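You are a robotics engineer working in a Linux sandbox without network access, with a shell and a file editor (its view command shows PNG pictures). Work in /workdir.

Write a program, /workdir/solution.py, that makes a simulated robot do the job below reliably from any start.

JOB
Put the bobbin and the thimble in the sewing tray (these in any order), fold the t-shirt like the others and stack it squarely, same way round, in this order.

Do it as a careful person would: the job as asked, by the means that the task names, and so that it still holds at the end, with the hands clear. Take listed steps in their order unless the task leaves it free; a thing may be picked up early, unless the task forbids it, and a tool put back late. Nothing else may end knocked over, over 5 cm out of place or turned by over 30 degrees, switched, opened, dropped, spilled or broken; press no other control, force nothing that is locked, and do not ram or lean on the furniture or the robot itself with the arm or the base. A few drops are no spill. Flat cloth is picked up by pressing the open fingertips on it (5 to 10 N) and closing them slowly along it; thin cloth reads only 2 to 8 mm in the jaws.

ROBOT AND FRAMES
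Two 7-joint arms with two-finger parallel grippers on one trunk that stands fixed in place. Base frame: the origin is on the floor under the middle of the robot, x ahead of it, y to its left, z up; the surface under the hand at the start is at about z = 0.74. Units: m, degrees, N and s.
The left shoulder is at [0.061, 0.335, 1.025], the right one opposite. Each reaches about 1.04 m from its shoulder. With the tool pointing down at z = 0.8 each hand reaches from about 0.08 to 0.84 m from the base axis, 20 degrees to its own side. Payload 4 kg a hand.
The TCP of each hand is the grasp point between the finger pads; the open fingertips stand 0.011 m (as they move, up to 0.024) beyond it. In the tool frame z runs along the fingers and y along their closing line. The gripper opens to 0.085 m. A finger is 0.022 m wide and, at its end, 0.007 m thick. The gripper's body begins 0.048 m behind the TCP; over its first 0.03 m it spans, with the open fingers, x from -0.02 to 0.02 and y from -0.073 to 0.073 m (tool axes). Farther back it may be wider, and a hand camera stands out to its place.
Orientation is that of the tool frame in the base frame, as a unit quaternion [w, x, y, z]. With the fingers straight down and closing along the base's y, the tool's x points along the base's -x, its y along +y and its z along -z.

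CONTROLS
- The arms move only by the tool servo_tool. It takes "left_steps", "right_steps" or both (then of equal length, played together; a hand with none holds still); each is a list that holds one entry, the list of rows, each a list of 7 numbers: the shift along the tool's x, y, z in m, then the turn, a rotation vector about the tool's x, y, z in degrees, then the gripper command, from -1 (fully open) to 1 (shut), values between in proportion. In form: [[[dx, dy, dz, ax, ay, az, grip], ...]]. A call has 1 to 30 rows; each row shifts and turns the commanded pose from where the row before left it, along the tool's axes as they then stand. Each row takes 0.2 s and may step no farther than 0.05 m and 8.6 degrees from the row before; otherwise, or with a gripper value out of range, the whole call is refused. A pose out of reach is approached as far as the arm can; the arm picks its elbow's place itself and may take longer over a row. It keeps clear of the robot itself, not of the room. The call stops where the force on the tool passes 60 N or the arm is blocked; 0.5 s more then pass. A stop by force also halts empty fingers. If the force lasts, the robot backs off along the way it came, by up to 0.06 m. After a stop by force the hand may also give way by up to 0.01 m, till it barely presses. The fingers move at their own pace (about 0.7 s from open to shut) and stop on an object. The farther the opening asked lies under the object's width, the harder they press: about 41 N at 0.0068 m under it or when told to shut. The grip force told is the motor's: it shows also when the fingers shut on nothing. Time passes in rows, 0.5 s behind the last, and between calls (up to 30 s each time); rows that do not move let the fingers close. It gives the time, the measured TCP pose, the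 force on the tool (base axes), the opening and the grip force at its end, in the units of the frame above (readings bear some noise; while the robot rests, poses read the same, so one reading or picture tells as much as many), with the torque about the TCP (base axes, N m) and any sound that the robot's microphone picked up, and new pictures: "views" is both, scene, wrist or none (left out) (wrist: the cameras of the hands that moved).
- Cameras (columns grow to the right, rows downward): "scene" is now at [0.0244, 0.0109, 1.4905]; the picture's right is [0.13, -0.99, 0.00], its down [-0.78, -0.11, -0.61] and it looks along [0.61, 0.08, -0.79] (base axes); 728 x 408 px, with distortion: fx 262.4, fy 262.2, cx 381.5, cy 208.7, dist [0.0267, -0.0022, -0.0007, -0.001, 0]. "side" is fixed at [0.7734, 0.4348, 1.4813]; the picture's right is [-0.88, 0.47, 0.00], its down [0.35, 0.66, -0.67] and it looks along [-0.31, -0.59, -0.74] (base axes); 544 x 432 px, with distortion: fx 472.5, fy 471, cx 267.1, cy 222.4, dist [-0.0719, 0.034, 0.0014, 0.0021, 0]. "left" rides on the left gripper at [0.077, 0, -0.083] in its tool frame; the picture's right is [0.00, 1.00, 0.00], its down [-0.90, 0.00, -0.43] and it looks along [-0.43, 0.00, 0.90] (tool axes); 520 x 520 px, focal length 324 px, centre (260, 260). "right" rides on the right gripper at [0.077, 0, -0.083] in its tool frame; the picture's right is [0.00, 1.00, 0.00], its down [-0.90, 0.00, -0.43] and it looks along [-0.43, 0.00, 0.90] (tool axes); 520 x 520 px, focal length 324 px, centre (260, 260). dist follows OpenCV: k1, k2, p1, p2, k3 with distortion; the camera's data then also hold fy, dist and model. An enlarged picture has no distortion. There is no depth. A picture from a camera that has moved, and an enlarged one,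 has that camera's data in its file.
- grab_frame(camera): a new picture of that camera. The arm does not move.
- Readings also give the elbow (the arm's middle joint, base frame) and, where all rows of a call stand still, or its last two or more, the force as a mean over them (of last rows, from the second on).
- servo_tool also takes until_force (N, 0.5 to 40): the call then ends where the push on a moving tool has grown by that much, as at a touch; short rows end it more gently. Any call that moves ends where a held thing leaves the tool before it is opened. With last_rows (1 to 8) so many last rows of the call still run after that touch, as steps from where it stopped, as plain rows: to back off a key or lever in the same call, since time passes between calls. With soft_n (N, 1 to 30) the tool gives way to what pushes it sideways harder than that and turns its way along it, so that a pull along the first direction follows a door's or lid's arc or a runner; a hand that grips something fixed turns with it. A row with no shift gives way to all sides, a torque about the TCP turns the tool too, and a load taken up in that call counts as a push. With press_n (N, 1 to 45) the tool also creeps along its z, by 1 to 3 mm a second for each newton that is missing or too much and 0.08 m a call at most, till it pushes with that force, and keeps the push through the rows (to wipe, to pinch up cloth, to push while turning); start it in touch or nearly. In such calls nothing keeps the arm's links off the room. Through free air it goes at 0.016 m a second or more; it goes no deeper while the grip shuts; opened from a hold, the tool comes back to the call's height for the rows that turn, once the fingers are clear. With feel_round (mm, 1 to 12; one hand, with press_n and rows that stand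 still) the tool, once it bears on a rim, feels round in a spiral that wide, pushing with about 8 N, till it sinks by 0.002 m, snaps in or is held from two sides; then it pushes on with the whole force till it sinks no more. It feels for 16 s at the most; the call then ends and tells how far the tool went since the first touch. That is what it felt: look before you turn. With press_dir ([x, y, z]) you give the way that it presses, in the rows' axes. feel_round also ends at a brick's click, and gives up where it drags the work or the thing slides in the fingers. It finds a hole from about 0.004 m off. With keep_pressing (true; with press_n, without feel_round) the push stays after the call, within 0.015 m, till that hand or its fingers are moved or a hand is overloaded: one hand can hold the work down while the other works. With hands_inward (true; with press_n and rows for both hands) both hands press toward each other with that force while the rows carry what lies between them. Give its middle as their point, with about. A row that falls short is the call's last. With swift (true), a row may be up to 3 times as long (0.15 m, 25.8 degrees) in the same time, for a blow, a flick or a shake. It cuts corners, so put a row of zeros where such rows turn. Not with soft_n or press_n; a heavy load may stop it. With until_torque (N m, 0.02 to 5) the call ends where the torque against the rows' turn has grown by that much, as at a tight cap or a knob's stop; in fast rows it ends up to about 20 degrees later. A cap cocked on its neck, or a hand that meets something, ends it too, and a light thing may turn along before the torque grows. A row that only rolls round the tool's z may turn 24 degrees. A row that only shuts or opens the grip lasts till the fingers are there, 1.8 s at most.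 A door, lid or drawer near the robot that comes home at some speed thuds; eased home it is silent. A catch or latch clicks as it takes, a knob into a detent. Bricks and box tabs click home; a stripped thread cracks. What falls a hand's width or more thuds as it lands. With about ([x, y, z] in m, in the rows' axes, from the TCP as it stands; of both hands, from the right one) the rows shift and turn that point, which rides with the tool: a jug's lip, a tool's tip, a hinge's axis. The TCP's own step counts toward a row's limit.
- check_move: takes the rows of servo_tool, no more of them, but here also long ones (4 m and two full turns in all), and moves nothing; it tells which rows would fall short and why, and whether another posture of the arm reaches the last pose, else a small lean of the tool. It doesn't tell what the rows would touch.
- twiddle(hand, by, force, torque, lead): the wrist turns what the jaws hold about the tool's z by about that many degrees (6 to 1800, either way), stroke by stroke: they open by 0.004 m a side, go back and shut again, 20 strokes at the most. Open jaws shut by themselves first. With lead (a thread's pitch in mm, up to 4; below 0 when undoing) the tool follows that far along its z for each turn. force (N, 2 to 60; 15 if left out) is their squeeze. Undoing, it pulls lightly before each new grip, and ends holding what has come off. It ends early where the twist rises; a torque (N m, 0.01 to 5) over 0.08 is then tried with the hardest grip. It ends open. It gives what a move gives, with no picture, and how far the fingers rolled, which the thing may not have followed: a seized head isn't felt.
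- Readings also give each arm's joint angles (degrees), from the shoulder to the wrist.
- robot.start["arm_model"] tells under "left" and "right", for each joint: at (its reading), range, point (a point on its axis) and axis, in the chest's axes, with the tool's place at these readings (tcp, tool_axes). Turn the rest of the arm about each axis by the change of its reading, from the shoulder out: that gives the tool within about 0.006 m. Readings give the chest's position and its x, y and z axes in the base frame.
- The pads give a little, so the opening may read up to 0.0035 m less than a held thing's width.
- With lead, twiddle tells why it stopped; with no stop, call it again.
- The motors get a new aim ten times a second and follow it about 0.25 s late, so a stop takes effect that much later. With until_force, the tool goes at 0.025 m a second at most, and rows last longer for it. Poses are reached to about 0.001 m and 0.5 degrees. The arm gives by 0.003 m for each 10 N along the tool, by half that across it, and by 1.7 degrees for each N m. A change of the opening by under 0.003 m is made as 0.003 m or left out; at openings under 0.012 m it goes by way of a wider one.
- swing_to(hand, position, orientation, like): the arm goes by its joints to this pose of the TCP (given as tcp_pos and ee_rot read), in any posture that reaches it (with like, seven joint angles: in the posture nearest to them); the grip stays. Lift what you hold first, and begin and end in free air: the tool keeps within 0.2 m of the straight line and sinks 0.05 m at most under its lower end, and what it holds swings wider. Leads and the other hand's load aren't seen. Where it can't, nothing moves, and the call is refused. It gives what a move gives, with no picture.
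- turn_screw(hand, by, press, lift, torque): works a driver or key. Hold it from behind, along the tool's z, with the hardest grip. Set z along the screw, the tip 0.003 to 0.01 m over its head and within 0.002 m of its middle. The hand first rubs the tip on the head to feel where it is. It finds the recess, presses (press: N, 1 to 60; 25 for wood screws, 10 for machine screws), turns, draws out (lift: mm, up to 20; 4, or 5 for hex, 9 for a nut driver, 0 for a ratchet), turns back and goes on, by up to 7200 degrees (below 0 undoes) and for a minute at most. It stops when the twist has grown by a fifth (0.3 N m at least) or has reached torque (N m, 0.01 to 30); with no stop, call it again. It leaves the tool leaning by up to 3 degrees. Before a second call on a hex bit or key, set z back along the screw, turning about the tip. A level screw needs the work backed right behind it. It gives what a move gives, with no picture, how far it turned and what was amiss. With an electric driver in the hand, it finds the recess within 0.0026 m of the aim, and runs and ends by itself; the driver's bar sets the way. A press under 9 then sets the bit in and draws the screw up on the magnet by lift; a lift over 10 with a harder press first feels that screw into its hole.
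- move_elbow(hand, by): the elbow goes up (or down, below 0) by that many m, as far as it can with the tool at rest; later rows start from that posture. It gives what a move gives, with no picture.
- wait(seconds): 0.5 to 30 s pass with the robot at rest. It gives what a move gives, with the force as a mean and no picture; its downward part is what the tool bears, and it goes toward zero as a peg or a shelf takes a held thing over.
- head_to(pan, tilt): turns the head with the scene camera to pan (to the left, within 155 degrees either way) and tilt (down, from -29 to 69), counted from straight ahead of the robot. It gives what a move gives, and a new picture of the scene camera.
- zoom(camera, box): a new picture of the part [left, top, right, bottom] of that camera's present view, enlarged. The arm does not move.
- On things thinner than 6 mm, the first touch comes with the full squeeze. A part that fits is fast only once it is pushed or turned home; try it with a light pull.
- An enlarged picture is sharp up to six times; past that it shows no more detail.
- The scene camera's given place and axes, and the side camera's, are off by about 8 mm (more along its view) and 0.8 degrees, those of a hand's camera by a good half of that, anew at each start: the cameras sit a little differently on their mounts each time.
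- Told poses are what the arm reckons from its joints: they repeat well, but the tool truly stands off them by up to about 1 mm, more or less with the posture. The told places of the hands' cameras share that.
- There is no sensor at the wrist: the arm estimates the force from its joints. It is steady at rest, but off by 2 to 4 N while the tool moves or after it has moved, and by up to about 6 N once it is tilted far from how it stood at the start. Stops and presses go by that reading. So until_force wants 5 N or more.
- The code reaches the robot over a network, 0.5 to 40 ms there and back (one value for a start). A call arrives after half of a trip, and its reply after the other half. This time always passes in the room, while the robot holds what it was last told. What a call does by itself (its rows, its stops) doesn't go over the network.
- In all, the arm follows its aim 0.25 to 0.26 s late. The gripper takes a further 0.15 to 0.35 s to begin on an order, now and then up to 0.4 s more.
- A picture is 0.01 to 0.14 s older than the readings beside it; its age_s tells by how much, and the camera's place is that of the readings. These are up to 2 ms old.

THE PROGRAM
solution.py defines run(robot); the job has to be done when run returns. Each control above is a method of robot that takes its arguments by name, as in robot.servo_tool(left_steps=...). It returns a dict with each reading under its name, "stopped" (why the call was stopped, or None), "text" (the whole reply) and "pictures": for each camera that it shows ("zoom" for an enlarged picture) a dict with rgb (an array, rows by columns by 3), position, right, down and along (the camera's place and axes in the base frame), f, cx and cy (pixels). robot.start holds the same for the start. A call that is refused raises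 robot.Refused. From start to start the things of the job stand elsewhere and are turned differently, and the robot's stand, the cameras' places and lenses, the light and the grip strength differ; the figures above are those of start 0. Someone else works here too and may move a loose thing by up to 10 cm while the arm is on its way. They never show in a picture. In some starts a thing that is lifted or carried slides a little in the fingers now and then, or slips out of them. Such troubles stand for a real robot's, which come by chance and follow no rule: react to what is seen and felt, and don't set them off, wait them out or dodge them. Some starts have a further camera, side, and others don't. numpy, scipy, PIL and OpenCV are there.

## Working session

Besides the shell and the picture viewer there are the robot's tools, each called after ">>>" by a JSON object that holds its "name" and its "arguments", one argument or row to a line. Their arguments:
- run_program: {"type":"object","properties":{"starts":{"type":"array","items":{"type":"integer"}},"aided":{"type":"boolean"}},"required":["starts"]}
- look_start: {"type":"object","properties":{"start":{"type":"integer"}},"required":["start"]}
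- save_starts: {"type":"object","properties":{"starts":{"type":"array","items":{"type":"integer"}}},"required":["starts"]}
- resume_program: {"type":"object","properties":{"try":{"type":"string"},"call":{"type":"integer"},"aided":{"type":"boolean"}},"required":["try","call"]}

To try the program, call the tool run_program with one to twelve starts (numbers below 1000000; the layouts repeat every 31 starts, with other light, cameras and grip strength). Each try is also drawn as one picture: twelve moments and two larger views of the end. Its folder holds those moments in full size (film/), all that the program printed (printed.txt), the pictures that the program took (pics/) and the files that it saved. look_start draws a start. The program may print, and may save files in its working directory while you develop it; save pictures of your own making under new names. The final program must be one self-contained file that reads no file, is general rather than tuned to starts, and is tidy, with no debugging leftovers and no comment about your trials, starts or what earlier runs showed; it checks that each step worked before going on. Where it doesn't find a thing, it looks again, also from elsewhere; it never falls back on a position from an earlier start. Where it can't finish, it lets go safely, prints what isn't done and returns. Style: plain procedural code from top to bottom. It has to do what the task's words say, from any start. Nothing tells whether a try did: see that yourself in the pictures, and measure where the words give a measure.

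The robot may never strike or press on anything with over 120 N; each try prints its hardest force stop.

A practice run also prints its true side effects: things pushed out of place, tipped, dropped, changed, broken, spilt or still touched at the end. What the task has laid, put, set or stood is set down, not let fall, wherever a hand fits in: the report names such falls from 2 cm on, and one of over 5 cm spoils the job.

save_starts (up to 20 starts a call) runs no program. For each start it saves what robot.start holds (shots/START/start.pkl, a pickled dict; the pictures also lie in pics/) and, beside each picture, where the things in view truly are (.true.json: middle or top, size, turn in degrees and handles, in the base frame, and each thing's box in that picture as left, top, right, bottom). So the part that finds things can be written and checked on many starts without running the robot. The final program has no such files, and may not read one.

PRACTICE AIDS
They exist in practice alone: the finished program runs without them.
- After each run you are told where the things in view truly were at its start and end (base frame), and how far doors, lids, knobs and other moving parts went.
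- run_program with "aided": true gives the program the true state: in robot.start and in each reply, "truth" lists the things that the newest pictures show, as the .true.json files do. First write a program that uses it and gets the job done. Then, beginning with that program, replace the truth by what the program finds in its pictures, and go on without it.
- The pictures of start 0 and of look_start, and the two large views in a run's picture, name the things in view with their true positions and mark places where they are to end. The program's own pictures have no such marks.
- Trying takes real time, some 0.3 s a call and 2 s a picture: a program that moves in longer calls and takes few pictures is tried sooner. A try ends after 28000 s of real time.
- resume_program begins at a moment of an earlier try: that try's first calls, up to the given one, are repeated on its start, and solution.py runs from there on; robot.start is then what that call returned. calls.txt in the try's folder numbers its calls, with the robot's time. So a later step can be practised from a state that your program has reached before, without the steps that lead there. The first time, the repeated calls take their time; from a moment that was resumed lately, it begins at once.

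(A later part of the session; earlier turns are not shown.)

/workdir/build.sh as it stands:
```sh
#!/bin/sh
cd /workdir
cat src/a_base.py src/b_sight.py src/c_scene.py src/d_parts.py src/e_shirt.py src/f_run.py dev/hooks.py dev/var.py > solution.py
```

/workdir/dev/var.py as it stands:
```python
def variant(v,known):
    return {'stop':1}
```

```bash
cd /workdir && echo "def variant(v,known):
    return {}" > dev/var.py && ./build.sh && cp solution.py tmp/sol_dry.py && (OMP_NUM_THREADS=1 OPENBLAS_NUM_THREADS=1 python3 tmp/dry.py $(seq 0 30) > tmp/dry.txt 2>&1 &) ; sleep 240; grep -E "=====|route|GIVEUP|EXC|Error|LIMIT|SHORT|ARMSGAP|NOLOOK|lies" tmp/dry.txt | cut -c1-110 | head -100
```

```text
===== 0
54 lies (0.6841 [ 0.688 -0.252] 110 0.02479 0.04625)
61 route lay 9.686 {'left': 0, 'right': 0} real 7 None
92 route side 10.47 {'left': 1, 'right': 0} real 10 (-120 200)
115 route side 6.019 {'left': 1, 'right': 1} real 13 (77.62 20)
137 route stack 85.79 {'left': 0, 'right': 0} real 18 (110 110)
   ARMSGAP -0.021
   ARMSGAP -0.021
   ARMSGAP -0.021
   ARMSGAP -0.021
===== 1
54 lies (1.033 [ 0.746 -0.22 ] 135 0.02633 0.006239)
62 route lay 7.412 {'left': 0, 'right': 0} real 5 None
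93 route side 8.774 {'left': 1, 'right': 0} real 7 (-94.99 225)
116 route side 4.025 {'left': 0, 'right': 1} real 8 (4.994 45)
138 route stack 21.32 {'left': 0, 'right': 0} real 14 (135 135)
===== 2
   ARMSGAP -0.004
60 lies (0.2916 [ 0.487 -0.255] 95 0.02296 0.02308)
67 route lay 1.676 {'left': 0, 'right': 0} real 7 None
98 route side 1.009 {'left': 1, 'right': 0} real 9 (-135 185)
120 route side 8.485 {'left': 0, 'right': 1} real 11 (-35.01 5)
143 route stack 15.87 {'left': 0, 'right': 0} real 16 (95 95)
===== 3
55 lies (0.7776 [ 0.494 -0.239] 95 0.01412 0.01608)
62 route lay 2.066 {'left': 0, 'right': 0} real 5 None
93 route side 1.047 {'left': 1, 'right': 0} real 7 (-135 185)
116 route side 7.79 {'left': 0, 'right': 1} real 8 (-35.01 5)
138 route stack 24.01 {'left': 0, 'right': 0} real 13 (95 95)
===== 4
54 lies (2.79 [ 0.839 -0.263] 135 0.01805 0.004525)
61 route lay 11.91 {'left': 0, 'right': 0} real 5 None
93 route side 22.83 {'left': 1, 'right': 1} real 8 (-94.99 -45)
116 route side 11.8 {'left': 1, 'right': 1} real 10 (-257.4 45)
140 route stack 44.19 {'left': 0, 'right': 0} real 17 (135 135)
===== 5
60 lies (1.461 [ 0.363 -0.298] 70 0.01395 -0.003816)
67 route lay 3.159 {'left': 0, 'right': 0} real 4 None
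97 route side 3.406 {'left': 1, 'right': 0} real 7 (-160 160)
120 route side 9.419 {'left': 1, 'right': 1} real 14 (37.62 -20)
142 route stack 30.66 {'left': 0, 'right': 0} real 20 (70 70)
===== 6
55 lies (0.9097 [ 0.708 -0.353] 120 0.02361 0.05079)
63 route lay 8.561 {'left': 0, 'right': 0} real 5 None
94 route side 8.034 {'left': 1, 'right': 0} real 7 (-110 210)
116 route side 3.543 {'left': 1, 'right': 1} real 8 (87.62 30)
139 route stack 1147 {'left': 0, 'right': 0} real 16 (120 120)
139 GIVEUP the work is out of the arms' safe reach
===== 7
55 lies (1.615 [ 0.798 -0.272] 135 0.02639 0.004739)
63 route lay 8.221 {'left': 0, 'right': 0} real 4 None
95 route side 13.7 {'left': 1, 'right': 0} real 7 (-94.99 225)
117 route side 5.931 {'left': 0, 'right': 1} real 8 (4.994 45)
141 route stack 17.85 {'left': 0, 'right': 0} real 17 (135 135)
===== 8
58 lies (2.595 [ 0.655 -0.344] 90 0.0145 0.09696)
66 route lay 12.76 {'left': 0, 'right': 0} real 5 None
96 route side 20.86 {'left': 1, 'right': 0} real 8 (-140 180)
119 route side 10.48 {'left': 1, 'right': 1} real 10 (57.62 -0.0001798)
141 route stack 74.33 {'left': 0, 'right': 0} real 16 (90 90)
===== 9
59 lies (0.2073 [ 0.626 -0.26 ] 105 0.02905 0.05758)
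66 route lay 6.368 {'left': 0, 'right': 0} real 5 None
97 route side 5.065 {'left': 1, 'right': 0} real 8 (-125 195)
119 route side 5.583 {'left': 1, 'right': 1} real 9 (72.62 15)
142 route stack 32.85 {'left': 0, 'right': 0} real 17 (105 105)
===== 10
53 lies (1.294 [ 0.539 -0.373] 85 0.02399 0.003957)
58 route lay 9.48 {'left': 0, 'right': 0} real 6 None
89 route side 10.91 {'left': 1, 'right': 0} real 7 (-145 175)
112 route side 11.68 {'left': 1, 'right': 1} real 9 (52.62 -5)
135 route stack 1117 {'left': 0, 'right': 0} real 14 (85 85)
135 GIVEUP the work is out of the arms' safe reach
===== 11
55 lies (2.074 [ 0.488 -0.1  ] 80 0.009443 -0.004287)
62 route lay 4.073 {'left': 0, 'right': 0} real 5 None
93 route side 2.082 {'left': 1, 'right': 0} real 7 (-150 170)
115 route side 5.644 {'left': 1, 'right': 1} real 9 (47.62 -10)
138 route stack 38.04 {'left': 0, 'right': 0} real 15 (80 80)
===== 12
54 lies (2.645 [ 0.586 -0.201] 80 0.009129 0.005713)
62 route lay 8.495 {'left': 0, 'right': 0} real 5 None
92 route side 10.29 {'left': 1, 'right': 0} real 7 (-150 170)
115 route side 8.313 {'left': 1, 'right': 1} real 9 (47.62 -10)
   ARMSGAP -0.018
   ARMSGAP -0.018
   ARMSGAP -0.018
   ARMSGAP -0.018
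138 route stack 1074 {'left': 0, 'right': 0} real 14 (80 80)
138 GIVEUP the work is out of the arms' safe reach
===== 13
58 lies (0.3291 [ 0.487 -0.139] 75 0.0298 0.003501)
65 route lay 5.331 {'left': 0, 'right': 0} real 6 None
96 route side 3.138 {'left': 1, 'right': 0} real 8 (-155 165)
118 route side 5.815 {'left': 1, 'right': 1} real 10 (42.62 -15)
141 route stack 15.9 {'left': 0, 'right': 0} real 14 (75 75)
===== 14
52 lies (2.805 [0.549 0.297] 115.7 0.015 0.08051)
58 route lay 1088 {'left': 0, 'right': 0} real 7 None
58 route lay 1063 {'left': 0, 'right': 0} real 10 None
```

>>> {"name": "run_program", "arguments": {
  "starts": [24,55,1,2,3,5,7,9,11,13,0,4],
  "aided": true
}}

```text
start 24: the program ran to its end; ended at 121 s after 57 calls; force stops 0; side effects: tee reel was dropped, not set down; picture: runs/019_start24/film.png
truly, at the start (base frame, m): bobbin middle [0.526, -0.02, 0.759], turned 74.0 degrees; tee tray top [0.482, 0.09, 0.744], turned 0.0 degrees; thimble middle [0.277, -0.133, 0.751], turned -174.0 degrees; baby t-shirt middle [0.555, -0.17, 0.763], its own corners (two of the hem, then the upper outer ends) [[0.618, -0.208, 0.775], [0.469, -0.236, 0.742], [0.524, -0.078, 0.741], [0.634, -0.188, 0.767]], the middle of its top edge [0.628, -0.203, 0.742], 25% lying open; sewing tray middle [0.482, 0.09, 0.754], turned 0.0 degrees; reel divider middle [0.443, 0.24, 0.771], turned 0.0 degrees; end cheek middle [0.405, 0.225, 0.771], turned 0.0 degrees; reel divider middle [0.481, 0.24, 0.771], turned 0.0 degrees; end cheek middle [0.519, 0.225, 0.771], turned 0.0 degrees; reel divider middle [0.367, 0.24, 0.771], turned 0.0 degrees; reel divider middle [0.557, 0.24, 0.771], turned 0.0 degrees; upright holder middle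 [0.462, 0.24, 0.747], turned 0.0 degrees; folded baby t-shirt middle [0.621, -0.421, 0.77], turned -85.0 degrees; folded baby t-shirt middle [0.631, -0.414, 0.75], turned -88.0 degrees
truly, at the end (base frame, m): bobbin middle [0.439, 0.018, 0.755], turned -59.0 degrees; tee tray top [0.482, 0.091, 0.744], turned 0.0 degrees; thimble middle [0.277, -0.133, 0.751], turned -174.0 degrees; baby t-shirt middle [0.558, -0.172, 0.762], its own corners (two of the hem, then the upper outer ends) [[0.62, -0.214, 0.771], [0.468, -0.235, 0.742], [0.527, -0.079, 0.741], [0.64, -0.191, 0.767]], the middle of its top edge [0.631, -0.208, 0.742], 25% lying open; sewing tray middle [0.482, 0.091, 0.754], turned 0.0 degrees; reel divider middle [0.481, 0.24, 0.771], turned 0.0 degrees; end cheek middle [0.519, 0.225, 0.771], turned 0.0 degrees; reel divider middle [0.443, 0.24, 0.771], turned 0.0 degrees; end cheek middle [0.405, 0.225, 0.771], turned 0.0 degrees; reel divider middle [0.557, 0.24, 0.771], turned 0.0 degrees; upright holder middle [0.462, 0.24, 0.747], turned 0.0 degrees; reel divider middle [0.367, 0.24, 0.771], turned 0.0 degrees; dispenser board middle [0.531, 0.425, 0.75], turned -90.0 degrees; rod knob middle [0.367, 0.425, 0.759], turned -180.0 degrees; rod holder middle [0.367, 0.425, 0.752], turned -90.0 degrees; guide bar middle [0.336, 0.425, 0.764], turned -180.0 degrees
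Not done: the arms found no clear way

start 55: the program ran to its end; ended at 235 s after 99 calls; force stops 0; side effects: none; picture: runs/019_start55/film.png
truly, at the start (base frame, m): bobbin middle [0.526, -0.02, 0.759], turned 74.0 degrees; tee tray top [0.482, 0.09, 0.744], turned 0.0 degrees; thimble middle [0.277, -0.133, 0.751], turned -174.0 degrees; baby t-shirt middle [0.555, -0.17, 0.763], its own corners (two of the hem, then the upper outer ends) [[0.618, -0.208, 0.775], [0.469, -0.237, 0.742], [0.524, -0.078, 0.741], [0.634, -0.188, 0.767]], the middle of its top edge [0.628, -0.203, 0.742], 25% lying open; sewing tray middle [0.482, 0.09, 0.754], turned 0.0 degrees; folded baby t-shirt middle [0.621, -0.421, 0.77], turned -85.0 degrees; reel divider middle [0.443, 0.24, 0.771], turned 0.0 degrees; end cheek middle [0.405, 0.225, 0.771], turned 0.0 degrees; reel divider middle [0.481, 0.24, 0.771], turned 0.0 degrees; end cheek middle [0.519, 0.225, 0.771], turned 0.0 degrees; folded baby t-shirt middle [0.631, -0.414, 0.75], turned -88.0 degrees; reel divider middle [0.367, 0.24, 0.771], turned 0.0 degrees; reel divider middle [0.557, 0.24, 0.771], turned 0.0 degrees; upright holder middle [0.462, 0.24, 0.747], turned 0.0 degrees
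truly, at the end (base frame, m): bobbin middle [0.507, 0.089, 0.763], turned 104.0 degrees; tee tray top [0.482, 0.09, 0.744], turned 0.0 degrees; thimble middle [0.277, -0.133, 0.751], turned -174.0 degrees; baby t-shirt middle [0.459, -0.105, 0.751], its own corners (two of the hem, then the upper outer ends) [[0.437, -0.134, 0.76], [0.405, -0.271, 0.748], [0.585, -0.178, 0.745], [0.459, 0.012, 0.741]], the middle of its top edge [0.507, -0.041, 0.741], 51% lying open; reel rod middle [0.4, 0.428, 0.764], turned -180.0 degrees; guide bar middle [0.336, 0.425, 0.764], turned -180.0 degrees; rod knob middle [0.368, 0.425, 0.759], turned -180.0 degrees; rod holder middle [0.367, 0.425, 0.752], turned -90.0 degrees; dispenser board middle [0.531, 0.425, 0.75], turned -90.0 degrees; reel divider middle [0.367, 0.24, 0.771], turned 0.0 degrees; reel divider middle [0.443, 0.24, 0.771], turned 0.0 degrees; end cheek middle [0.405, 0.225, 0.771], turned 0.0 degrees; reel divider middle [0.481, 0.24, 0.771], turned 0.0 degrees; upright holder middle [0.462, 0.24, 0.747], turned 0.0 degrees; end cheek middle [0.519, 0.225, 0.771], turned 0.0 degrees; sewing tray middle [0.482, 0.09, 0.754], turned 0.0 degrees
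Not done: not flat

start 1: the program ran to its end; ended at 192 s after 71 calls; force stops 0; side effects: none; picture: runs/019_start1/film.png
truly, at the start (base frame, m): bobbin middle [0.41, -0.063, 0.759], turned 29.0 degrees; tee tray top [0.532, 0.14, 0.744], turned 0.0 degrees; thimble middle [0.453, -0.006, 0.751], turned -49.0 degrees; baby t-shirt middle [0.579, -0.047, 0.763], its own corners (two of the hem, then the upper outer ends) [[0.636, -0.095, 0.775], [0.484, -0.1, 0.742], [0.563, 0.049, 0.741], [0.655, -0.077, 0.767]], the middle of its top edge [0.647, -0.091, 0.742], 25% lying open; folded baby t-shirt middle [0.507, -0.346, 0.77], turned -66.0 degrees; folded baby t-shirt middle [0.513, -0.334, 0.75], turned -69.0 degrees; sewing tray middle [0.532, 0.14, 0.754], turned 0.0 degrees; end cheek middle [0.455, 0.275, 0.771], turned 0.0 degrees; reel divider middle [0.417, 0.29, 0.771], turned 0.0 degrees; reel divider middle [0.493, 0.29, 0.771], turned 0.0 degrees; reel divider middle [0.531, 0.29, 0.771], turned 0.0 degrees; end cheek middle [0.569, 0.275, 0.771], turned 0.0 degrees; upright holder middle [0.512, 0.29, 0.747], turned 0.0 degrees; reel divider middle [0.607, 0.29, 0.771], turned 0.0 degrees
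truly, at the end (base frame, m): bobbin middle [0.485, 0.136, 0.763], turned 77.0 degrees; tee tray top [0.532, 0.14, 0.744], turned 0.0 degrees; thimble middle [0.559, 0.139, 0.755], turned -16.0 degrees; baby t-shirt middle [0.449, 0.095, 0.758], its own corners (two of the hem, then the upper outer ends) [[0.464, 0.102, 0.785], [0.41, -0.083, 0.742], [0.594, 0.035, 0.741], [0.461, 0.221, 0.75]], the middle of its top edge [0.514, 0.186, 0.757], 50% lying open; guide bar middle [0.385, 0.475, 0.764], turned -180.0 degrees; rod knob middle [0.417, 0.475, 0.759], turned -180.0 degrees; reel rod middle [0.449, 0.478, 0.764], turned -180.0 degrees; rod holder middle [0.417, 0.475, 0.752], turned -90.0 degrees; reel divider middle [0.417, 0.29, 0.771], turned 0.0 degrees; sewing tray middle [0.532, 0.14, 0.754], turned 0.0 degrees; end cheek middle [0.455, 0.275, 0.771], turned 0.0 degrees; reel divider middle [0.493, 0.29, 0.771], turned 0.0 degrees; reel divider middle [0.531, 0.29, 0.771], turned 0.0 degrees; dispenser board middle [0.581, 0.475, 0.75], turned -90.0 degrees; upright holder middle [0.512, 0.29, 0.747], turned 0.0 degrees; end cheek middle [0.569, 0.275, 0.771], turned 0.0 degrees
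Not done: not flat

start 2: the program ran to its end; ended at 185 s after 75 calls; force stops 0; side effects: none; picture: runs/019_start2/film.png
truly, at the start (base frame, m): bobbin middle [0.351, -0.08, 0.759], turned 168.0 degrees; tee tray top [0.432, 0.14, 0.744], turned 0.0 degrees; thimble middle [0.369, -0.288, 0.751], turned 134.0 degrees; baby t-shirt middle [0.55, -0.131, 0.763], its own corners (two of the hem, then the upper outer ends) [[0.603, -0.183, 0.775], [0.451, -0.176, 0.742], [0.541, -0.034, 0.741], [0.623, -0.167, 0.767]], the middle of its top edge [0.614, -0.18, 0.742], 25% lying open; folded baby t-shirt middle [0.496, -0.361, 0.77], turned -86.0 degrees; folded baby t-shirt middle [0.506, -0.355, 0.75], turned -88.0 degrees; sewing tray middle [0.432, 0.14, 0.754], turned 0.0 degrees; end cheek middle [0.355, 0.275, 0.771], turned 0.0 degrees; reel divider middle [0.393, 0.29, 0.771], turned 0.0 degrees; reel divider middle [0.431, 0.29, 0.771], turned 0.0 degrees; reel divider middle [0.317, 0.29, 0.771], turned 0.0 degrees; end cheek middle [0.469, 0.275, 0.771], turned 0.0 degrees; upright holder middle [0.412, 0.29, 0.747], turned 0.0 degrees; reel divider middle [0.507, 0.29, 0.771], turned 0.0 degrees
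truly, at the end (base frame, m): bobbin middle [0.406, 0.14, 0.763], turned -132.0 degrees; tee tray top [0.432, 0.14, 0.744], turned 0.0 degrees; thimble middle [0.46, 0.14, 0.755], turned 118.0 degrees; baby t-shirt middle [0.341, -0.064, 0.749], its own corners (two of the hem, then the upper outer ends) [[0.358, -0.053, 0.754], [0.31, -0.232, 0.759], [0.489, -0.109, 0.741], [0.337, 0.046, 0.741]], the middle of its top edge [0.393, 0.046, 0.758], 54% lying open; reel rod middle [0.35, 0.478, 0.764], turned -180.0 degrees; guide bar middle [0.286, 0.475, 0.764], turned -180.0 degrees; rod holder middle [0.317, 0.475, 0.752], turned -90.0 degrees; dispenser board middle [0.481, 0.475, 0.75], turned -90.0 degrees; reel divider middle [0.393, 0.29, 0.771], turned 0.0 degrees; reel divider middle [0.431, 0.29, 0.771], turned 0.0 degrees; end cheek middle [0.355, 0.275, 0.771], turned 0.0 degrees; reel divider middle [0.317, 0.29, 0.771], turned 0.0 degrees; end cheek middle [0.469, 0.275, 0.771], turned 0.0 degrees; upright holder middle [0.412, 0.29, 0.747], turned 0.0 degrees; reel divider middle [0.507, 0.29, 0.771], turned 0.0 degrees; sewing tray middle [0.432, 0.14, 0.754], turned 0.0 degrees
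Not done: not flat

start 3: the program ran to its end; ended at 185 s after 71 calls; force stops 0; side effects: none; picture: runs/019_start3/film.png
truly, at the start (base frame, m): bobbin middle [0.308, 0.007, 0.759], turned -77.0 degrees; tee tray top [0.432, 0.14, 0.744], turned 0.0 degrees; thimble middle [0.286, -0.13, 0.751], turned 156.0 degrees; baby t-shirt middle [0.488, -0.17, 0.763], its own corners (two of the hem, then the upper outer ends) [[0.542, -0.22, 0.775], [0.39, -0.217, 0.742], [0.477, -0.073, 0.741], [0.562, -0.204, 0.767]], the middle of its top edge [0.553, -0.218, 0.742], 25% lying open; folded baby t-shirt middle [0.492, -0.349, 0.77], turned -93.0 degrees; sewing tray middle [0.432, 0.14, 0.754], turned 0.0 degrees; folded baby t-shirt middle [0.5, -0.349, 0.75], turned -96.0 degrees; reel divider middle [0.507, 0.29, 0.771], turned 0.0 degrees; end cheek middle [0.469, 0.275, 0.771], turned 0.0 degrees; reel divider middle [0.431, 0.29, 0.771], turned 0.0 degrees; reel divider middle [0.393, 0.29, 0.771], turned 0.0 degrees; upright holder middle [0.412, 0.29, 0.747], turned 0.0 degrees; end cheek middle [0.355, 0.275, 0.771], turned 0.0 degrees; reel divider middle [0.317, 0.29, 0.771], turned 0.0 degrees; dispenser leaflet middle [0.711, 0.475, 0.873], turned -90.0 degrees; dispenser board middle [0.481, 0.475, 0.75], turned -90.0 degrees
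truly, at the end (base frame, m): bobbin middle [0.395, 0.137, 0.763], turned -34.0 degrees; tee tray top [0.432, 0.14, 0.744], turned 0.0 degrees; thimble middle [0.459, 0.141, 0.755], turned -144.0 degrees; baby t-shirt middle [0.367, 0.113, 0.761], its own corners (two of the hem, then the upper outer ends) [[0.319, 0.078, 0.759], [0.297, -0.044, 0.759], [0.512, 0.037, 0.741], [0.418, 0.228, 0.751]], the middle of its top edge [0.434, 0.209, 0.756], 51% lying open; reel rod middle [0.349, 0.478, 0.764], turned -180.0 degrees; rod knob middle [0.317, 0.475, 0.759], turned -180.0 degrees; guide bar middle [0.285, 0.475, 0.764], turned -180.0 degrees; rod holder middle [0.317, 0.475, 0.752], turned -90.0 degrees; dispenser board middle [0.481, 0.475, 0.75], turned -90.0 degrees; reel divider middle [0.393, 0.29, 0.771], turned 0.0 degrees; reel divider middle [0.431, 0.29, 0.771], turned 0.0 degrees; end cheek middle [0.355, 0.275, 0.771], turned 0.0 degrees; reel divider middle [0.317, 0.29, 0.771], turned 0.0 degrees; sewing tray middle [0.432, 0.14, 0.754], turned 0.0 degrees; end cheek middle [0.469, 0.275, 0.771], turned 0.0 degrees; upright holder middle [0.412, 0.29, 0.747], turned 0.0 degrees
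Not done: not flat

start 5: the program ran to its end; ended at 200 s after 75 calls; force stops 0; side effects: none; picture: runs/019_start5/film.png
truly, at the start (base frame, m): bobbin middle [0.388, -0.159, 0.759], turned -26.0 degrees; tee tray top [0.482, 0.09, 0.744], turned 0.0 degrees; thimble middle [0.386, -0.308, 0.751], turned -72.0 degrees; baby t-shirt middle [0.574, -0.179, 0.763], its own corners (two of the hem, then the upper outer ends) [[0.645, -0.2, 0.775], [0.508, -0.265, 0.742], [0.521, -0.097, 0.741], [0.656, -0.176, 0.767]], the middle of its top edge [0.654, -0.192, 0.742], 25% lying open; sewing tray middle [0.482, 0.09, 0.754], turned 0.0 degrees; folded baby t-shirt middle [0.601, -0.376, 0.77], turned -87.0 degrees; reel divider middle [0.443, 0.24, 0.771], turned 0.0 degrees; end cheek middle [0.405, 0.225, 0.771], turned 0.0 degrees; reel divider middle [0.481, 0.24, 0.771], turned 0.0 degrees; end cheek middle [0.519, 0.225, 0.771], turned 0.0 degrees; reel divider middle [0.367, 0.24, 0.771], turned 0.0 degrees; folded baby t-shirt middle [0.611, -0.371, 0.75], turned -89.0 degrees; reel divider middle [0.557, 0.24, 0.771], turned 0.0 degrees; upright holder middle [0.462, 0.24, 0.747], turned 0.0 degrees
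truly, at the end (base frame, m): bobbin middle [0.447, 0.088, 0.763], turned -54.0 degrees; tee tray top [0.482, 0.09, 0.744], turned 0.0 degrees; thimble middle [0.51, 0.092, 0.755], turned -74.0 degrees; baby t-shirt middle [0.412, 0.063, 0.76], its own corners (two of the hem, then the upper outer ends) [[0.372, 0.02, 0.755], [0.363, -0.109, 0.758], [0.556, 0.001, 0.742], [0.433, 0.186, 0.741]], the middle of its top edge [0.469, 0.158, 0.746], 53% lying open; reel rod middle [0.4, 0.428, 0.764], turned -180.0 degrees; guide bar middle [0.336, 0.425, 0.764], turned -180.0 degrees; rod knob middle [0.368, 0.425, 0.759], turned -180.0 degrees; rod holder middle [0.367, 0.425, 0.752], turned -90.0 degrees; sewing tray middle [0.482, 0.09, 0.754], turned 0.0 degrees; dispenser board middle [0.531, 0.425, 0.75], turned -90.0 degrees; reel divider middle [0.367, 0.24, 0.771], turned 0.0 degrees; end cheek middle [0.519, 0.225, 0.771], turned 0.0 degrees; reel divider middle [0.443, 0.24, 0.771], turned 0.0 degrees; end cheek middle [0.405, 0.225, 0.771], turned 0.0 degrees; reel divider middle [0.481, 0.24, 0.771], turned 0.0 degrees; reel divider middle [0.557, 0.24, 0.771], turned 0.0 degrees
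Not done: not flat

start 7: the program ran to its end; ended at 182 s after 73 calls; force stops 0; side effects: none; picture: runs/019_start7/film.png
truly, at the start (base frame, m): bobbin middle [0.435, -0.226, 0.759], turned 47.0 degrees; tee tray top [0.582, 0.09, 0.744], turned 0.0 degrees; thimble middle [0.41, -0.076, 0.751], turned -172.0 degrees; baby t-shirt middle [0.593, -0.136, 0.763], its own corners (two of the hem, then the upper outer ends) [[0.627, -0.202, 0.775], [0.485, -0.148, 0.742], [0.614, -0.041, 0.741], [0.652, -0.193, 0.767]], the middle of its top edge [0.638, -0.203, 0.742], 25% lying open; reel divider middle [0.467, 0.24, 0.771], turned 0.0 degrees; end cheek middle [0.505, 0.225, 0.771], turned 0.0 degrees; folded baby t-shirt middle [0.556, -0.402, 0.77], turned -75.0 degrees; reel divider middle [0.543, 0.24, 0.771], turned 0.0 degrees; sewing tray middle [0.582, 0.09, 0.754], turned 0.0 degrees; reel divider middle [0.581, 0.24, 0.771], turned 0.0 degrees; folded baby t-shirt middle [0.564, -0.391, 0.75], turned -77.0 degrees; upright holder middle [0.562, 0.24, 0.747], turned 0.0 degrees; end cheek middle [0.619, 0.225, 0.771], turned 0.0 degrees; reel divider middle [0.657, 0.24, 0.771], turned 0.0 degrees; guide bar middle [0.436, 0.425, 0.764], turned -180.0 degrees; rod knob middle [0.468, 0.425, 0.759], turned -180.0 degrees
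truly, at the end (base frame, m): bobbin middle [0.556, 0.091, 0.763], turned 30.0 degrees; tee tray top [0.582, 0.09, 0.744], turned 0.0 degrees; thimble middle [0.597, 0.079, 0.755], turned -122.0 degrees; baby t-shirt middle [0.484, 0.051, 0.756], its own corners (two of the hem, then the upper outer ends) [[0.516, 0.054, 0.784], [0.432, -0.134, 0.742], [0.621, 0.019, 0.745], [0.516, 0.185, 0.744]], the middle of its top edge [0.56, 0.135, 0.768], 48% lying open; guide bar middle [0.436, 0.425, 0.764], turned -180.0 degrees; rod knob middle [0.468, 0.425, 0.759], turned -180.0 degrees; reel rod middle [0.5, 0.428, 0.764], turned -180.0 degrees; rod holder middle [0.467, 0.425, 0.752], turned -90.0 degrees; sewing tray middle [0.582, 0.09, 0.754], turned 0.0 degrees; reel divider middle [0.467, 0.24, 0.771], turned 0.0 degrees; end cheek middle [0.505, 0.225, 0.771], turned 0.0 degrees; reel divider middle [0.543, 0.24, 0.771], turned 0.0 degrees; reel divider middle [0.581, 0.24, 0.771], turned 0.0 degrees; end cheek middle [0.619, 0.225, 0.771], turned 0.0 degrees; upright holder middle [0.562, 0.24, 0.747], turned 0.0 degrees; reel divider middle [0.657, 0.24, 0.771], turned 0.0 degrees
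Not done: not flat

start 9: the program ran to its end; ended at 196 s after 73 calls; force stops 0; side effects: none; picture: runs/019_start9/film.png
truly, at the start (base frame, m): bobbin middle [0.456, 0.015, 0.759], turned -32.0 degrees; tee tray top [0.582, 0.14, 0.744], turned 0.0 degrees; thimble middle [0.544, -0.222, 0.751], turned -56.0 degrees; baby t-shirt middle [0.693, -0.075, 0.763], its own corners (two of the hem, then the upper outer ends) [[0.737, -0.134, 0.775], [0.589, -0.104, 0.742], [0.699, 0.022, 0.741], [0.76, -0.121, 0.767]], the middle of its top edge [0.749, -0.133, 0.742], 25% lying open; folded baby t-shirt middle [0.617, -0.396, 0.77], turned -88.0 degrees; folded baby t-shirt middle [0.625, -0.393, 0.75], turned -91.0 degrees; sewing tray middle [0.582, 0.14, 0.754], turned 0.0 degrees; reel divider middle [0.467, 0.29, 0.771], turned 0.0 degrees; end cheek middle [0.505, 0.275, 0.771], turned 0.0 degrees; reel divider middle [0.543, 0.29, 0.771], turned 0.0 degrees; reel divider middle [0.581, 0.29, 0.771], turned 0.0 degrees; upright holder middle [0.562, 0.29, 0.747], turned 0.0 degrees; end cheek middle [0.619, 0.275, 0.771], turned 0.0 degrees; reel divider middle [0.657, 0.29, 0.771], turned 0.0 degrees
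truly, at the end (base frame, m): bobbin middle [0.555, 0.139, 0.763], turned 13.0 degrees; tee tray top [0.582, 0.14, 0.744], turned 0.0 degrees; thimble middle [0.607, 0.141, 0.755], turned -71.0 degrees; baby t-shirt middle [0.51, -0.1, 0.75], its own corners (two of the hem, then the upper outer ends) [[0.477, -0.162, 0.751], [0.482, -0.283, 0.743], [0.656, -0.122, 0.741], [0.474, 0.045, 0.741]], the middle of its top edge [0.564, 0.016, 0.742], 55% lying open; guide bar middle [0.435, 0.475, 0.764], turned -180.0 degrees; rod knob middle [0.467, 0.475, 0.759], turned -180.0 degrees; reel rod middle [0.499, 0.478, 0.764], turned -180.0 degrees; rod holder middle [0.467, 0.475, 0.752], turned -90.0 degrees; reel divider middle [0.467, 0.29, 0.771], turned 0.0 degrees; end cheek middle [0.505, 0.275, 0.771], turned 0.0 degrees; reel divider middle [0.543, 0.29, 0.771], turned 0.0 degrees; reel divider middle [0.581, 0.29, 0.771], turned 0.0 degrees; upright holder middle [0.562, 0.29, 0.747], turned 0.0 degrees; sewing tray middle [0.582, 0.14, 0.754], turned 0.0 degrees; dispenser board middle [0.631, 0.475, 0.75], turned -90.0 degrees; end cheek middle [0.619, 0.275, 0.771], turned 0.0 degrees
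Not done: not flat

start 11: the program ran to its end; ended at 58 s after 22 calls; force stops 0; side effects: none; picture: runs/019_start11/film.png
truly, at the start (base frame, m): bobbin middle [0.382, -0.12, 0.759], turned -58.0 degrees; tee tray top [0.532, 0.14, 0.744], turned 0.0 degrees; thimble middle [0.388, 0.052, 0.751], turned 49.0 degrees; baby t-shirt middle [0.539, -0.112, 0.763], its own corners (two of the hem, then the upper outer ends) [[0.592, -0.163, 0.775], [0.441, -0.158, 0.742], [0.529, -0.015, 0.741], [0.613, -0.147, 0.767]], the middle of its top edge [0.603, -0.16, 0.742], 25% lying open; folded baby t-shirt middle [0.573, -0.333, 0.77], turned -117.0 degrees; folded baby t-shirt middle [0.581, -0.335, 0.75], turned -120.0 degrees; reel divider middle [0.493, 0.29, 0.771], turned 0.0 degrees; end cheek middle [0.455, 0.275, 0.771], turned 0.0 degrees; reel divider middle [0.531, 0.29, 0.771], turned 0.0 degrees; end cheek middle [0.569, 0.275, 0.771], turned 0.0 degrees; reel divider middle [0.417, 0.29, 0.771], turned 0.0 degrees; reel divider middle [0.607, 0.29, 0.771], turned 0.0 degrees; upright holder middle [0.512, 0.29, 0.747], turned 0.0 degrees; sewing tray middle [0.532, 0.14, 0.754], turned 0.0 degrees; rod knob middle [0.417, 0.475, 0.759], turned -180.0 degrees; guide bar middle [0.385, 0.475, 0.764], turned -180.0 degrees
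truly, at the end (base frame, m): bobbin middle [0.382, -0.12, 0.759], turned -58.0 degrees; tee tray top [0.532, 0.14, 0.744], turned 0.0 degrees; thimble middle [0.388, 0.052, 0.751], turned 49.0 degrees; baby t-shirt middle [0.539, -0.112, 0.763], its own corners (two of the hem, then the upper outer ends) [[0.592, -0.163, 0.775], [0.441, -0.158, 0.742], [0.529, -0.015, 0.741], [0.613, -0.147, 0.767]], the middle of its top edge [0.603, -0.16, 0.742], 25% lying open; folded baby t-shirt middle [0.573, -0.333, 0.77], turned -117.0 degrees; folded baby t-shirt middle [0.581, -0.335, 0.75], turned -120.0 degrees; guide bar middle [0.385, 0.475, 0.764], turned -180.0 degrees; rod knob middle [0.417, 0.475, 0.759], turned -180.0 degrees; reel rod middle [0.449, 0.478, 0.764], turned -180.0 degrees; rod holder middle [0.417, 0.475, 0.752], turned -90.0 degrees; reel divider middle [0.417, 0.29, 0.771], turned 0.0 degrees; end cheek middle [0.455, 0.275, 0.771], turned 0.0 degrees; reel divider middle [0.493, 0.29, 0.771], turned 0.0 degrees; reel divider middle [0.531, 0.29, 0.771], turned 0.0 degrees; dispenser board middle [0.581, 0.475, 0.75], turned -90.0 degrees; upright holder middle [0.512, 0.29, 0.747], turned 0.0 degrees
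Not done: the work is out of the arms' safe reach

start 13: the program ran to its end; ended at 209 s after 75 calls; force stops 0; side effects: none; picture: runs/019_start13/film.png
truly, at the start (base frame, m): bobbin middle [0.259, -0.183, 0.759], turned 163.0 degrees; tee tray top [0.296, 0.017, 0.744], turned 178.0 degrees; thimble middle [0.34, -0.127, 0.751], turned -50.0 degrees; baby t-shirt middle [0.516, -0.136, 0.763], its own corners (two of the hem, then the upper outer ends) [[0.565, -0.192, 0.775], [0.414, -0.173, 0.742], [0.515, -0.038, 0.741], [0.587, -0.177, 0.767]], the middle of its top edge [0.576, -0.19, 0.742], 25% lying open; folded baby t-shirt middle [0.48, -0.372, 0.77], turned -73.0 degrees; folded baby t-shirt middle [0.487, -0.36, 0.75], turned -75.0 degrees; reel divider middle [0.507, 0.29, 0.771], turned 0.0 degrees; end cheek middle [0.469, 0.275, 0.771], turned 0.0 degrees; reel divider middle [0.431, 0.29, 0.771], turned 0.0 degrees; sewing tray middle [0.296, 0.017, 0.754], turned 178.0 degrees; reel divider middle [0.393, 0.29, 0.771], turned 0.0 degrees; upright holder middle [0.412, 0.29, 0.747], turned 0.0 degrees; end cheek middle [0.355, 0.275, 0.771], turned 0.0 degrees
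truly, at the end (base frame, m): bobbin middle [0.262, 0.023, 0.763], turned 129.0 degrees; tee tray top [0.288, 0.021, 0.744], turned 175.0 degrees; thimble middle [0.316, 0.018, 0.755], turned -82.0 degrees; baby t-shirt middle [0.448, 0.023, 0.751], its own corners (two of the hem, then the upper outer ends) [[0.478, 0.02, 0.772], [0.313, -0.093, 0.744], [0.53, -0.097, 0.741], [0.544, 0.115, 0.744]], the middle of its top edge [0.542, 0.067, 0.747], 48% lying open; reel rod middle [0.35, 0.478, 0.764], turned -180.0 degrees; rod knob middle [0.318, 0.475, 0.759], turned -180.0 degrees; guide bar middle [0.286, 0.475, 0.764], turned -180.0 degrees; rod holder middle [0.317, 0.475, 0.752], turned -90.0 degrees; dispenser board middle [0.481, 0.475, 0.75], turned -90.0 degrees; reel divider middle [0.393, 0.29, 0.771], turned 0.0 degrees; reel divider middle [0.431, 0.29, 0.771], turned 0.0 degrees; end cheek middle [0.355, 0.275, 0.771], turned 0.0 degrees; reel divider middle [0.317, 0.29, 0.771], turned 0.0 degrees; end cheek middle [0.469, 0.275, 0.771], turned 0.0 degrees; upright holder middle [0.412, 0.29, 0.747], turned 0.0 degrees; reel divider middle [0.507, 0.29, 0.771], turned 0.0 degrees
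Not done: not flat

start 0: the program ran to its end; ended at 181 s after 72 calls; force stops 0; side effects: none; picture: runs/019_start0/film.png
truly, at the start (base frame, m): bobbin middle [0.543, -0.034, 0.759], turned -164.0 degrees; tee tray top [0.632, 0.14, 0.744], turned 0.0 degrees; thimble middle [0.504, 0.032, 0.751], turned 64.0 degrees; baby t-shirt middle [0.728, -0.117, 0.763], its own corners (two of the hem, then the upper outer ends) [[0.775, -0.174, 0.775], [0.625, -0.151, 0.742], [0.73, -0.02, 0.741], [0.797, -0.16, 0.767]], the middle of its top edge [0.786, -0.173, 0.742], 25% lying open; reel divider middle [0.517, 0.29, 0.771], turned 0.0 degrees; end cheek middle [0.555, 0.275, 0.771], turned 0.0 degrees; reel divider middle [0.593, 0.29, 0.771], turned 0.0 degrees; sewing tray middle [0.632, 0.14, 0.754], turned 0.0 degrees; reel divider middle [0.631, 0.29, 0.771], turned 0.0 degrees; upright holder middle [0.612, 0.29, 0.747], turned 0.0 degrees; end cheek middle [0.669, 0.275, 0.771], turned 0.0 degrees; reel divider middle [0.707, 0.29, 0.771], turned 0.0 degrees
truly, at the end (base frame, m): bobbin middle [0.595, 0.139, 0.763], turned -135.0 degrees; tee tray top [0.632, 0.14, 0.744], turned 0.0 degrees; thimble middle [0.661, 0.14, 0.755], turned 94.0 degrees; baby t-shirt middle [0.546, 0.096, 0.759], its own corners (two of the hem, then the upper outer ends) [[0.565, 0.084, 0.779], [0.512, -0.077, 0.757], [0.696, 0.065, 0.75], [0.591, 0.201, 0.758]], the middle of its top edge [0.603, 0.177, 0.746], 47% lying open; guide bar middle [0.486, 0.475, 0.764], turned -180.0 degrees; rod knob middle [0.518, 0.475, 0.759], turned -180.0 degrees; sewing tray middle [0.632, 0.14, 0.754], turned 0.0 degrees; rod holder middle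 [0.517, 0.475, 0.752], turned -90.0 degrees; reel rod middle [0.55, 0.478, 0.764], turned -180.0 degrees; reel divider middle [0.517, 0.29, 0.771], turned 0.0 degrees; end cheek middle [0.555, 0.275, 0.771], turned 0.0 degrees; reel divider middle [0.593, 0.29, 0.771], turned 0.0 degrees; reel divider middle [0.631, 0.29, 0.771], turned 0.0 degrees; end cheek middle [0.669, 0.275, 0.771], turned 0.0 degrees; upright holder middle [0.612, 0.29, 0.747], turned 0.0 degrees; reel divider middle [0.707, 0.29, 0.771], turned 0.0 degrees
Not done: not flat

start 4: the program ran to its end; ended at 180 s after 75 calls; force stops 0; side effects: none; picture: runs/019_start4/film.png
truly, at the start (base frame, m): bobbin middle [0.612, -0.089, 0.759], turned -114.0 degrees; tee tray top [0.632, 0.09, 0.744], turned 0.0 degrees; thimble middle [0.523, 0.012, 0.751], turned -98.0 degrees; baby t-shirt middle [0.703, -0.172, 0.763], its own corners (two of the hem, then the upper outer ends) [[0.744, -0.234, 0.775], [0.597, -0.196, 0.742], [0.714, -0.076, 0.741], [0.767, -0.222, 0.767]], the middle of its top edge [0.755, -0.234, 0.742], 25% lying open; reel divider middle [0.517, 0.24, 0.771], turned 0.0 degrees; end cheek middle [0.555, 0.225, 0.771], turned 0.0 degrees; reel divider middle [0.593, 0.24, 0.771], turned 0.0 degrees; reel divider middle [0.631, 0.24, 0.771], turned 0.0 degrees; upright holder middle [0.612, 0.24, 0.747], turned 0.0 degrees; end cheek middle [0.669, 0.225, 0.771], turned 0.0 degrees; sewing tray middle [0.632, 0.09, 0.754], turned 0.0 degrees; folded baby t-shirt middle [0.609, -0.388, 0.77], turned -112.0 degrees; reel divider middle [0.707, 0.24, 0.771], turned 0.0 degrees; folded baby t-shirt middle [0.617, -0.392, 0.75], turned -114.0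 degrees; guide bar middle [0.486, 0.425, 0.764], turned -180.0 degrees; rod knob middle [0.517, 0.425, 0.759], turned -180.0 degrees
truly, at the end (base frame, m): bobbin middle [0.607, 0.09, 0.763], turned -144.0 degrees; tee tray top [0.632, 0.09, 0.744], turned 0.0 degrees; thimble middle [0.658, 0.09, 0.755], turned -69.0 degrees; baby t-shirt middle [0.525, 0.045, 0.756], its own corners (two of the hem, then the upper outer ends) [[0.519, 0.015, 0.756], [0.485, -0.135, 0.746], [0.647, -0.016, 0.741], [0.542, 0.187, 0.753]], the middle of its top edge [0.587, 0.145, 0.774], 50% lying open; guide bar middle [0.486, 0.425, 0.764], turned -180.0 degrees; rod knob middle [0.517, 0.425, 0.759], turned -180.0 degrees; reel rod middle [0.55, 0.428, 0.764], turned -180.0 degrees; rod holder middle [0.517, 0.425, 0.752], turned -90.0 degrees; sewing tray middle [0.632, 0.09, 0.754], turned 0.0 degrees; end cheek middle [0.555, 0.225, 0.771], turned 0.0 degrees; reel divider middle [0.593, 0.24, 0.771], turned 0.0 degrees; reel divider middle [0.517, 0.24, 0.771], turned 0.0 degrees; reel divider middle [0.631, 0.24, 0.771], turned 0.0 degrees; end cheek middle [0.669, 0.225, 0.771], turned 0.0 degrees; upright holder middle [0.612, 0.24, 0.747], turned 0.0 degrees; reel divider middle [0.707, 0.24, 0.771], turned 0.0 degrees
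Not done: not flat
```

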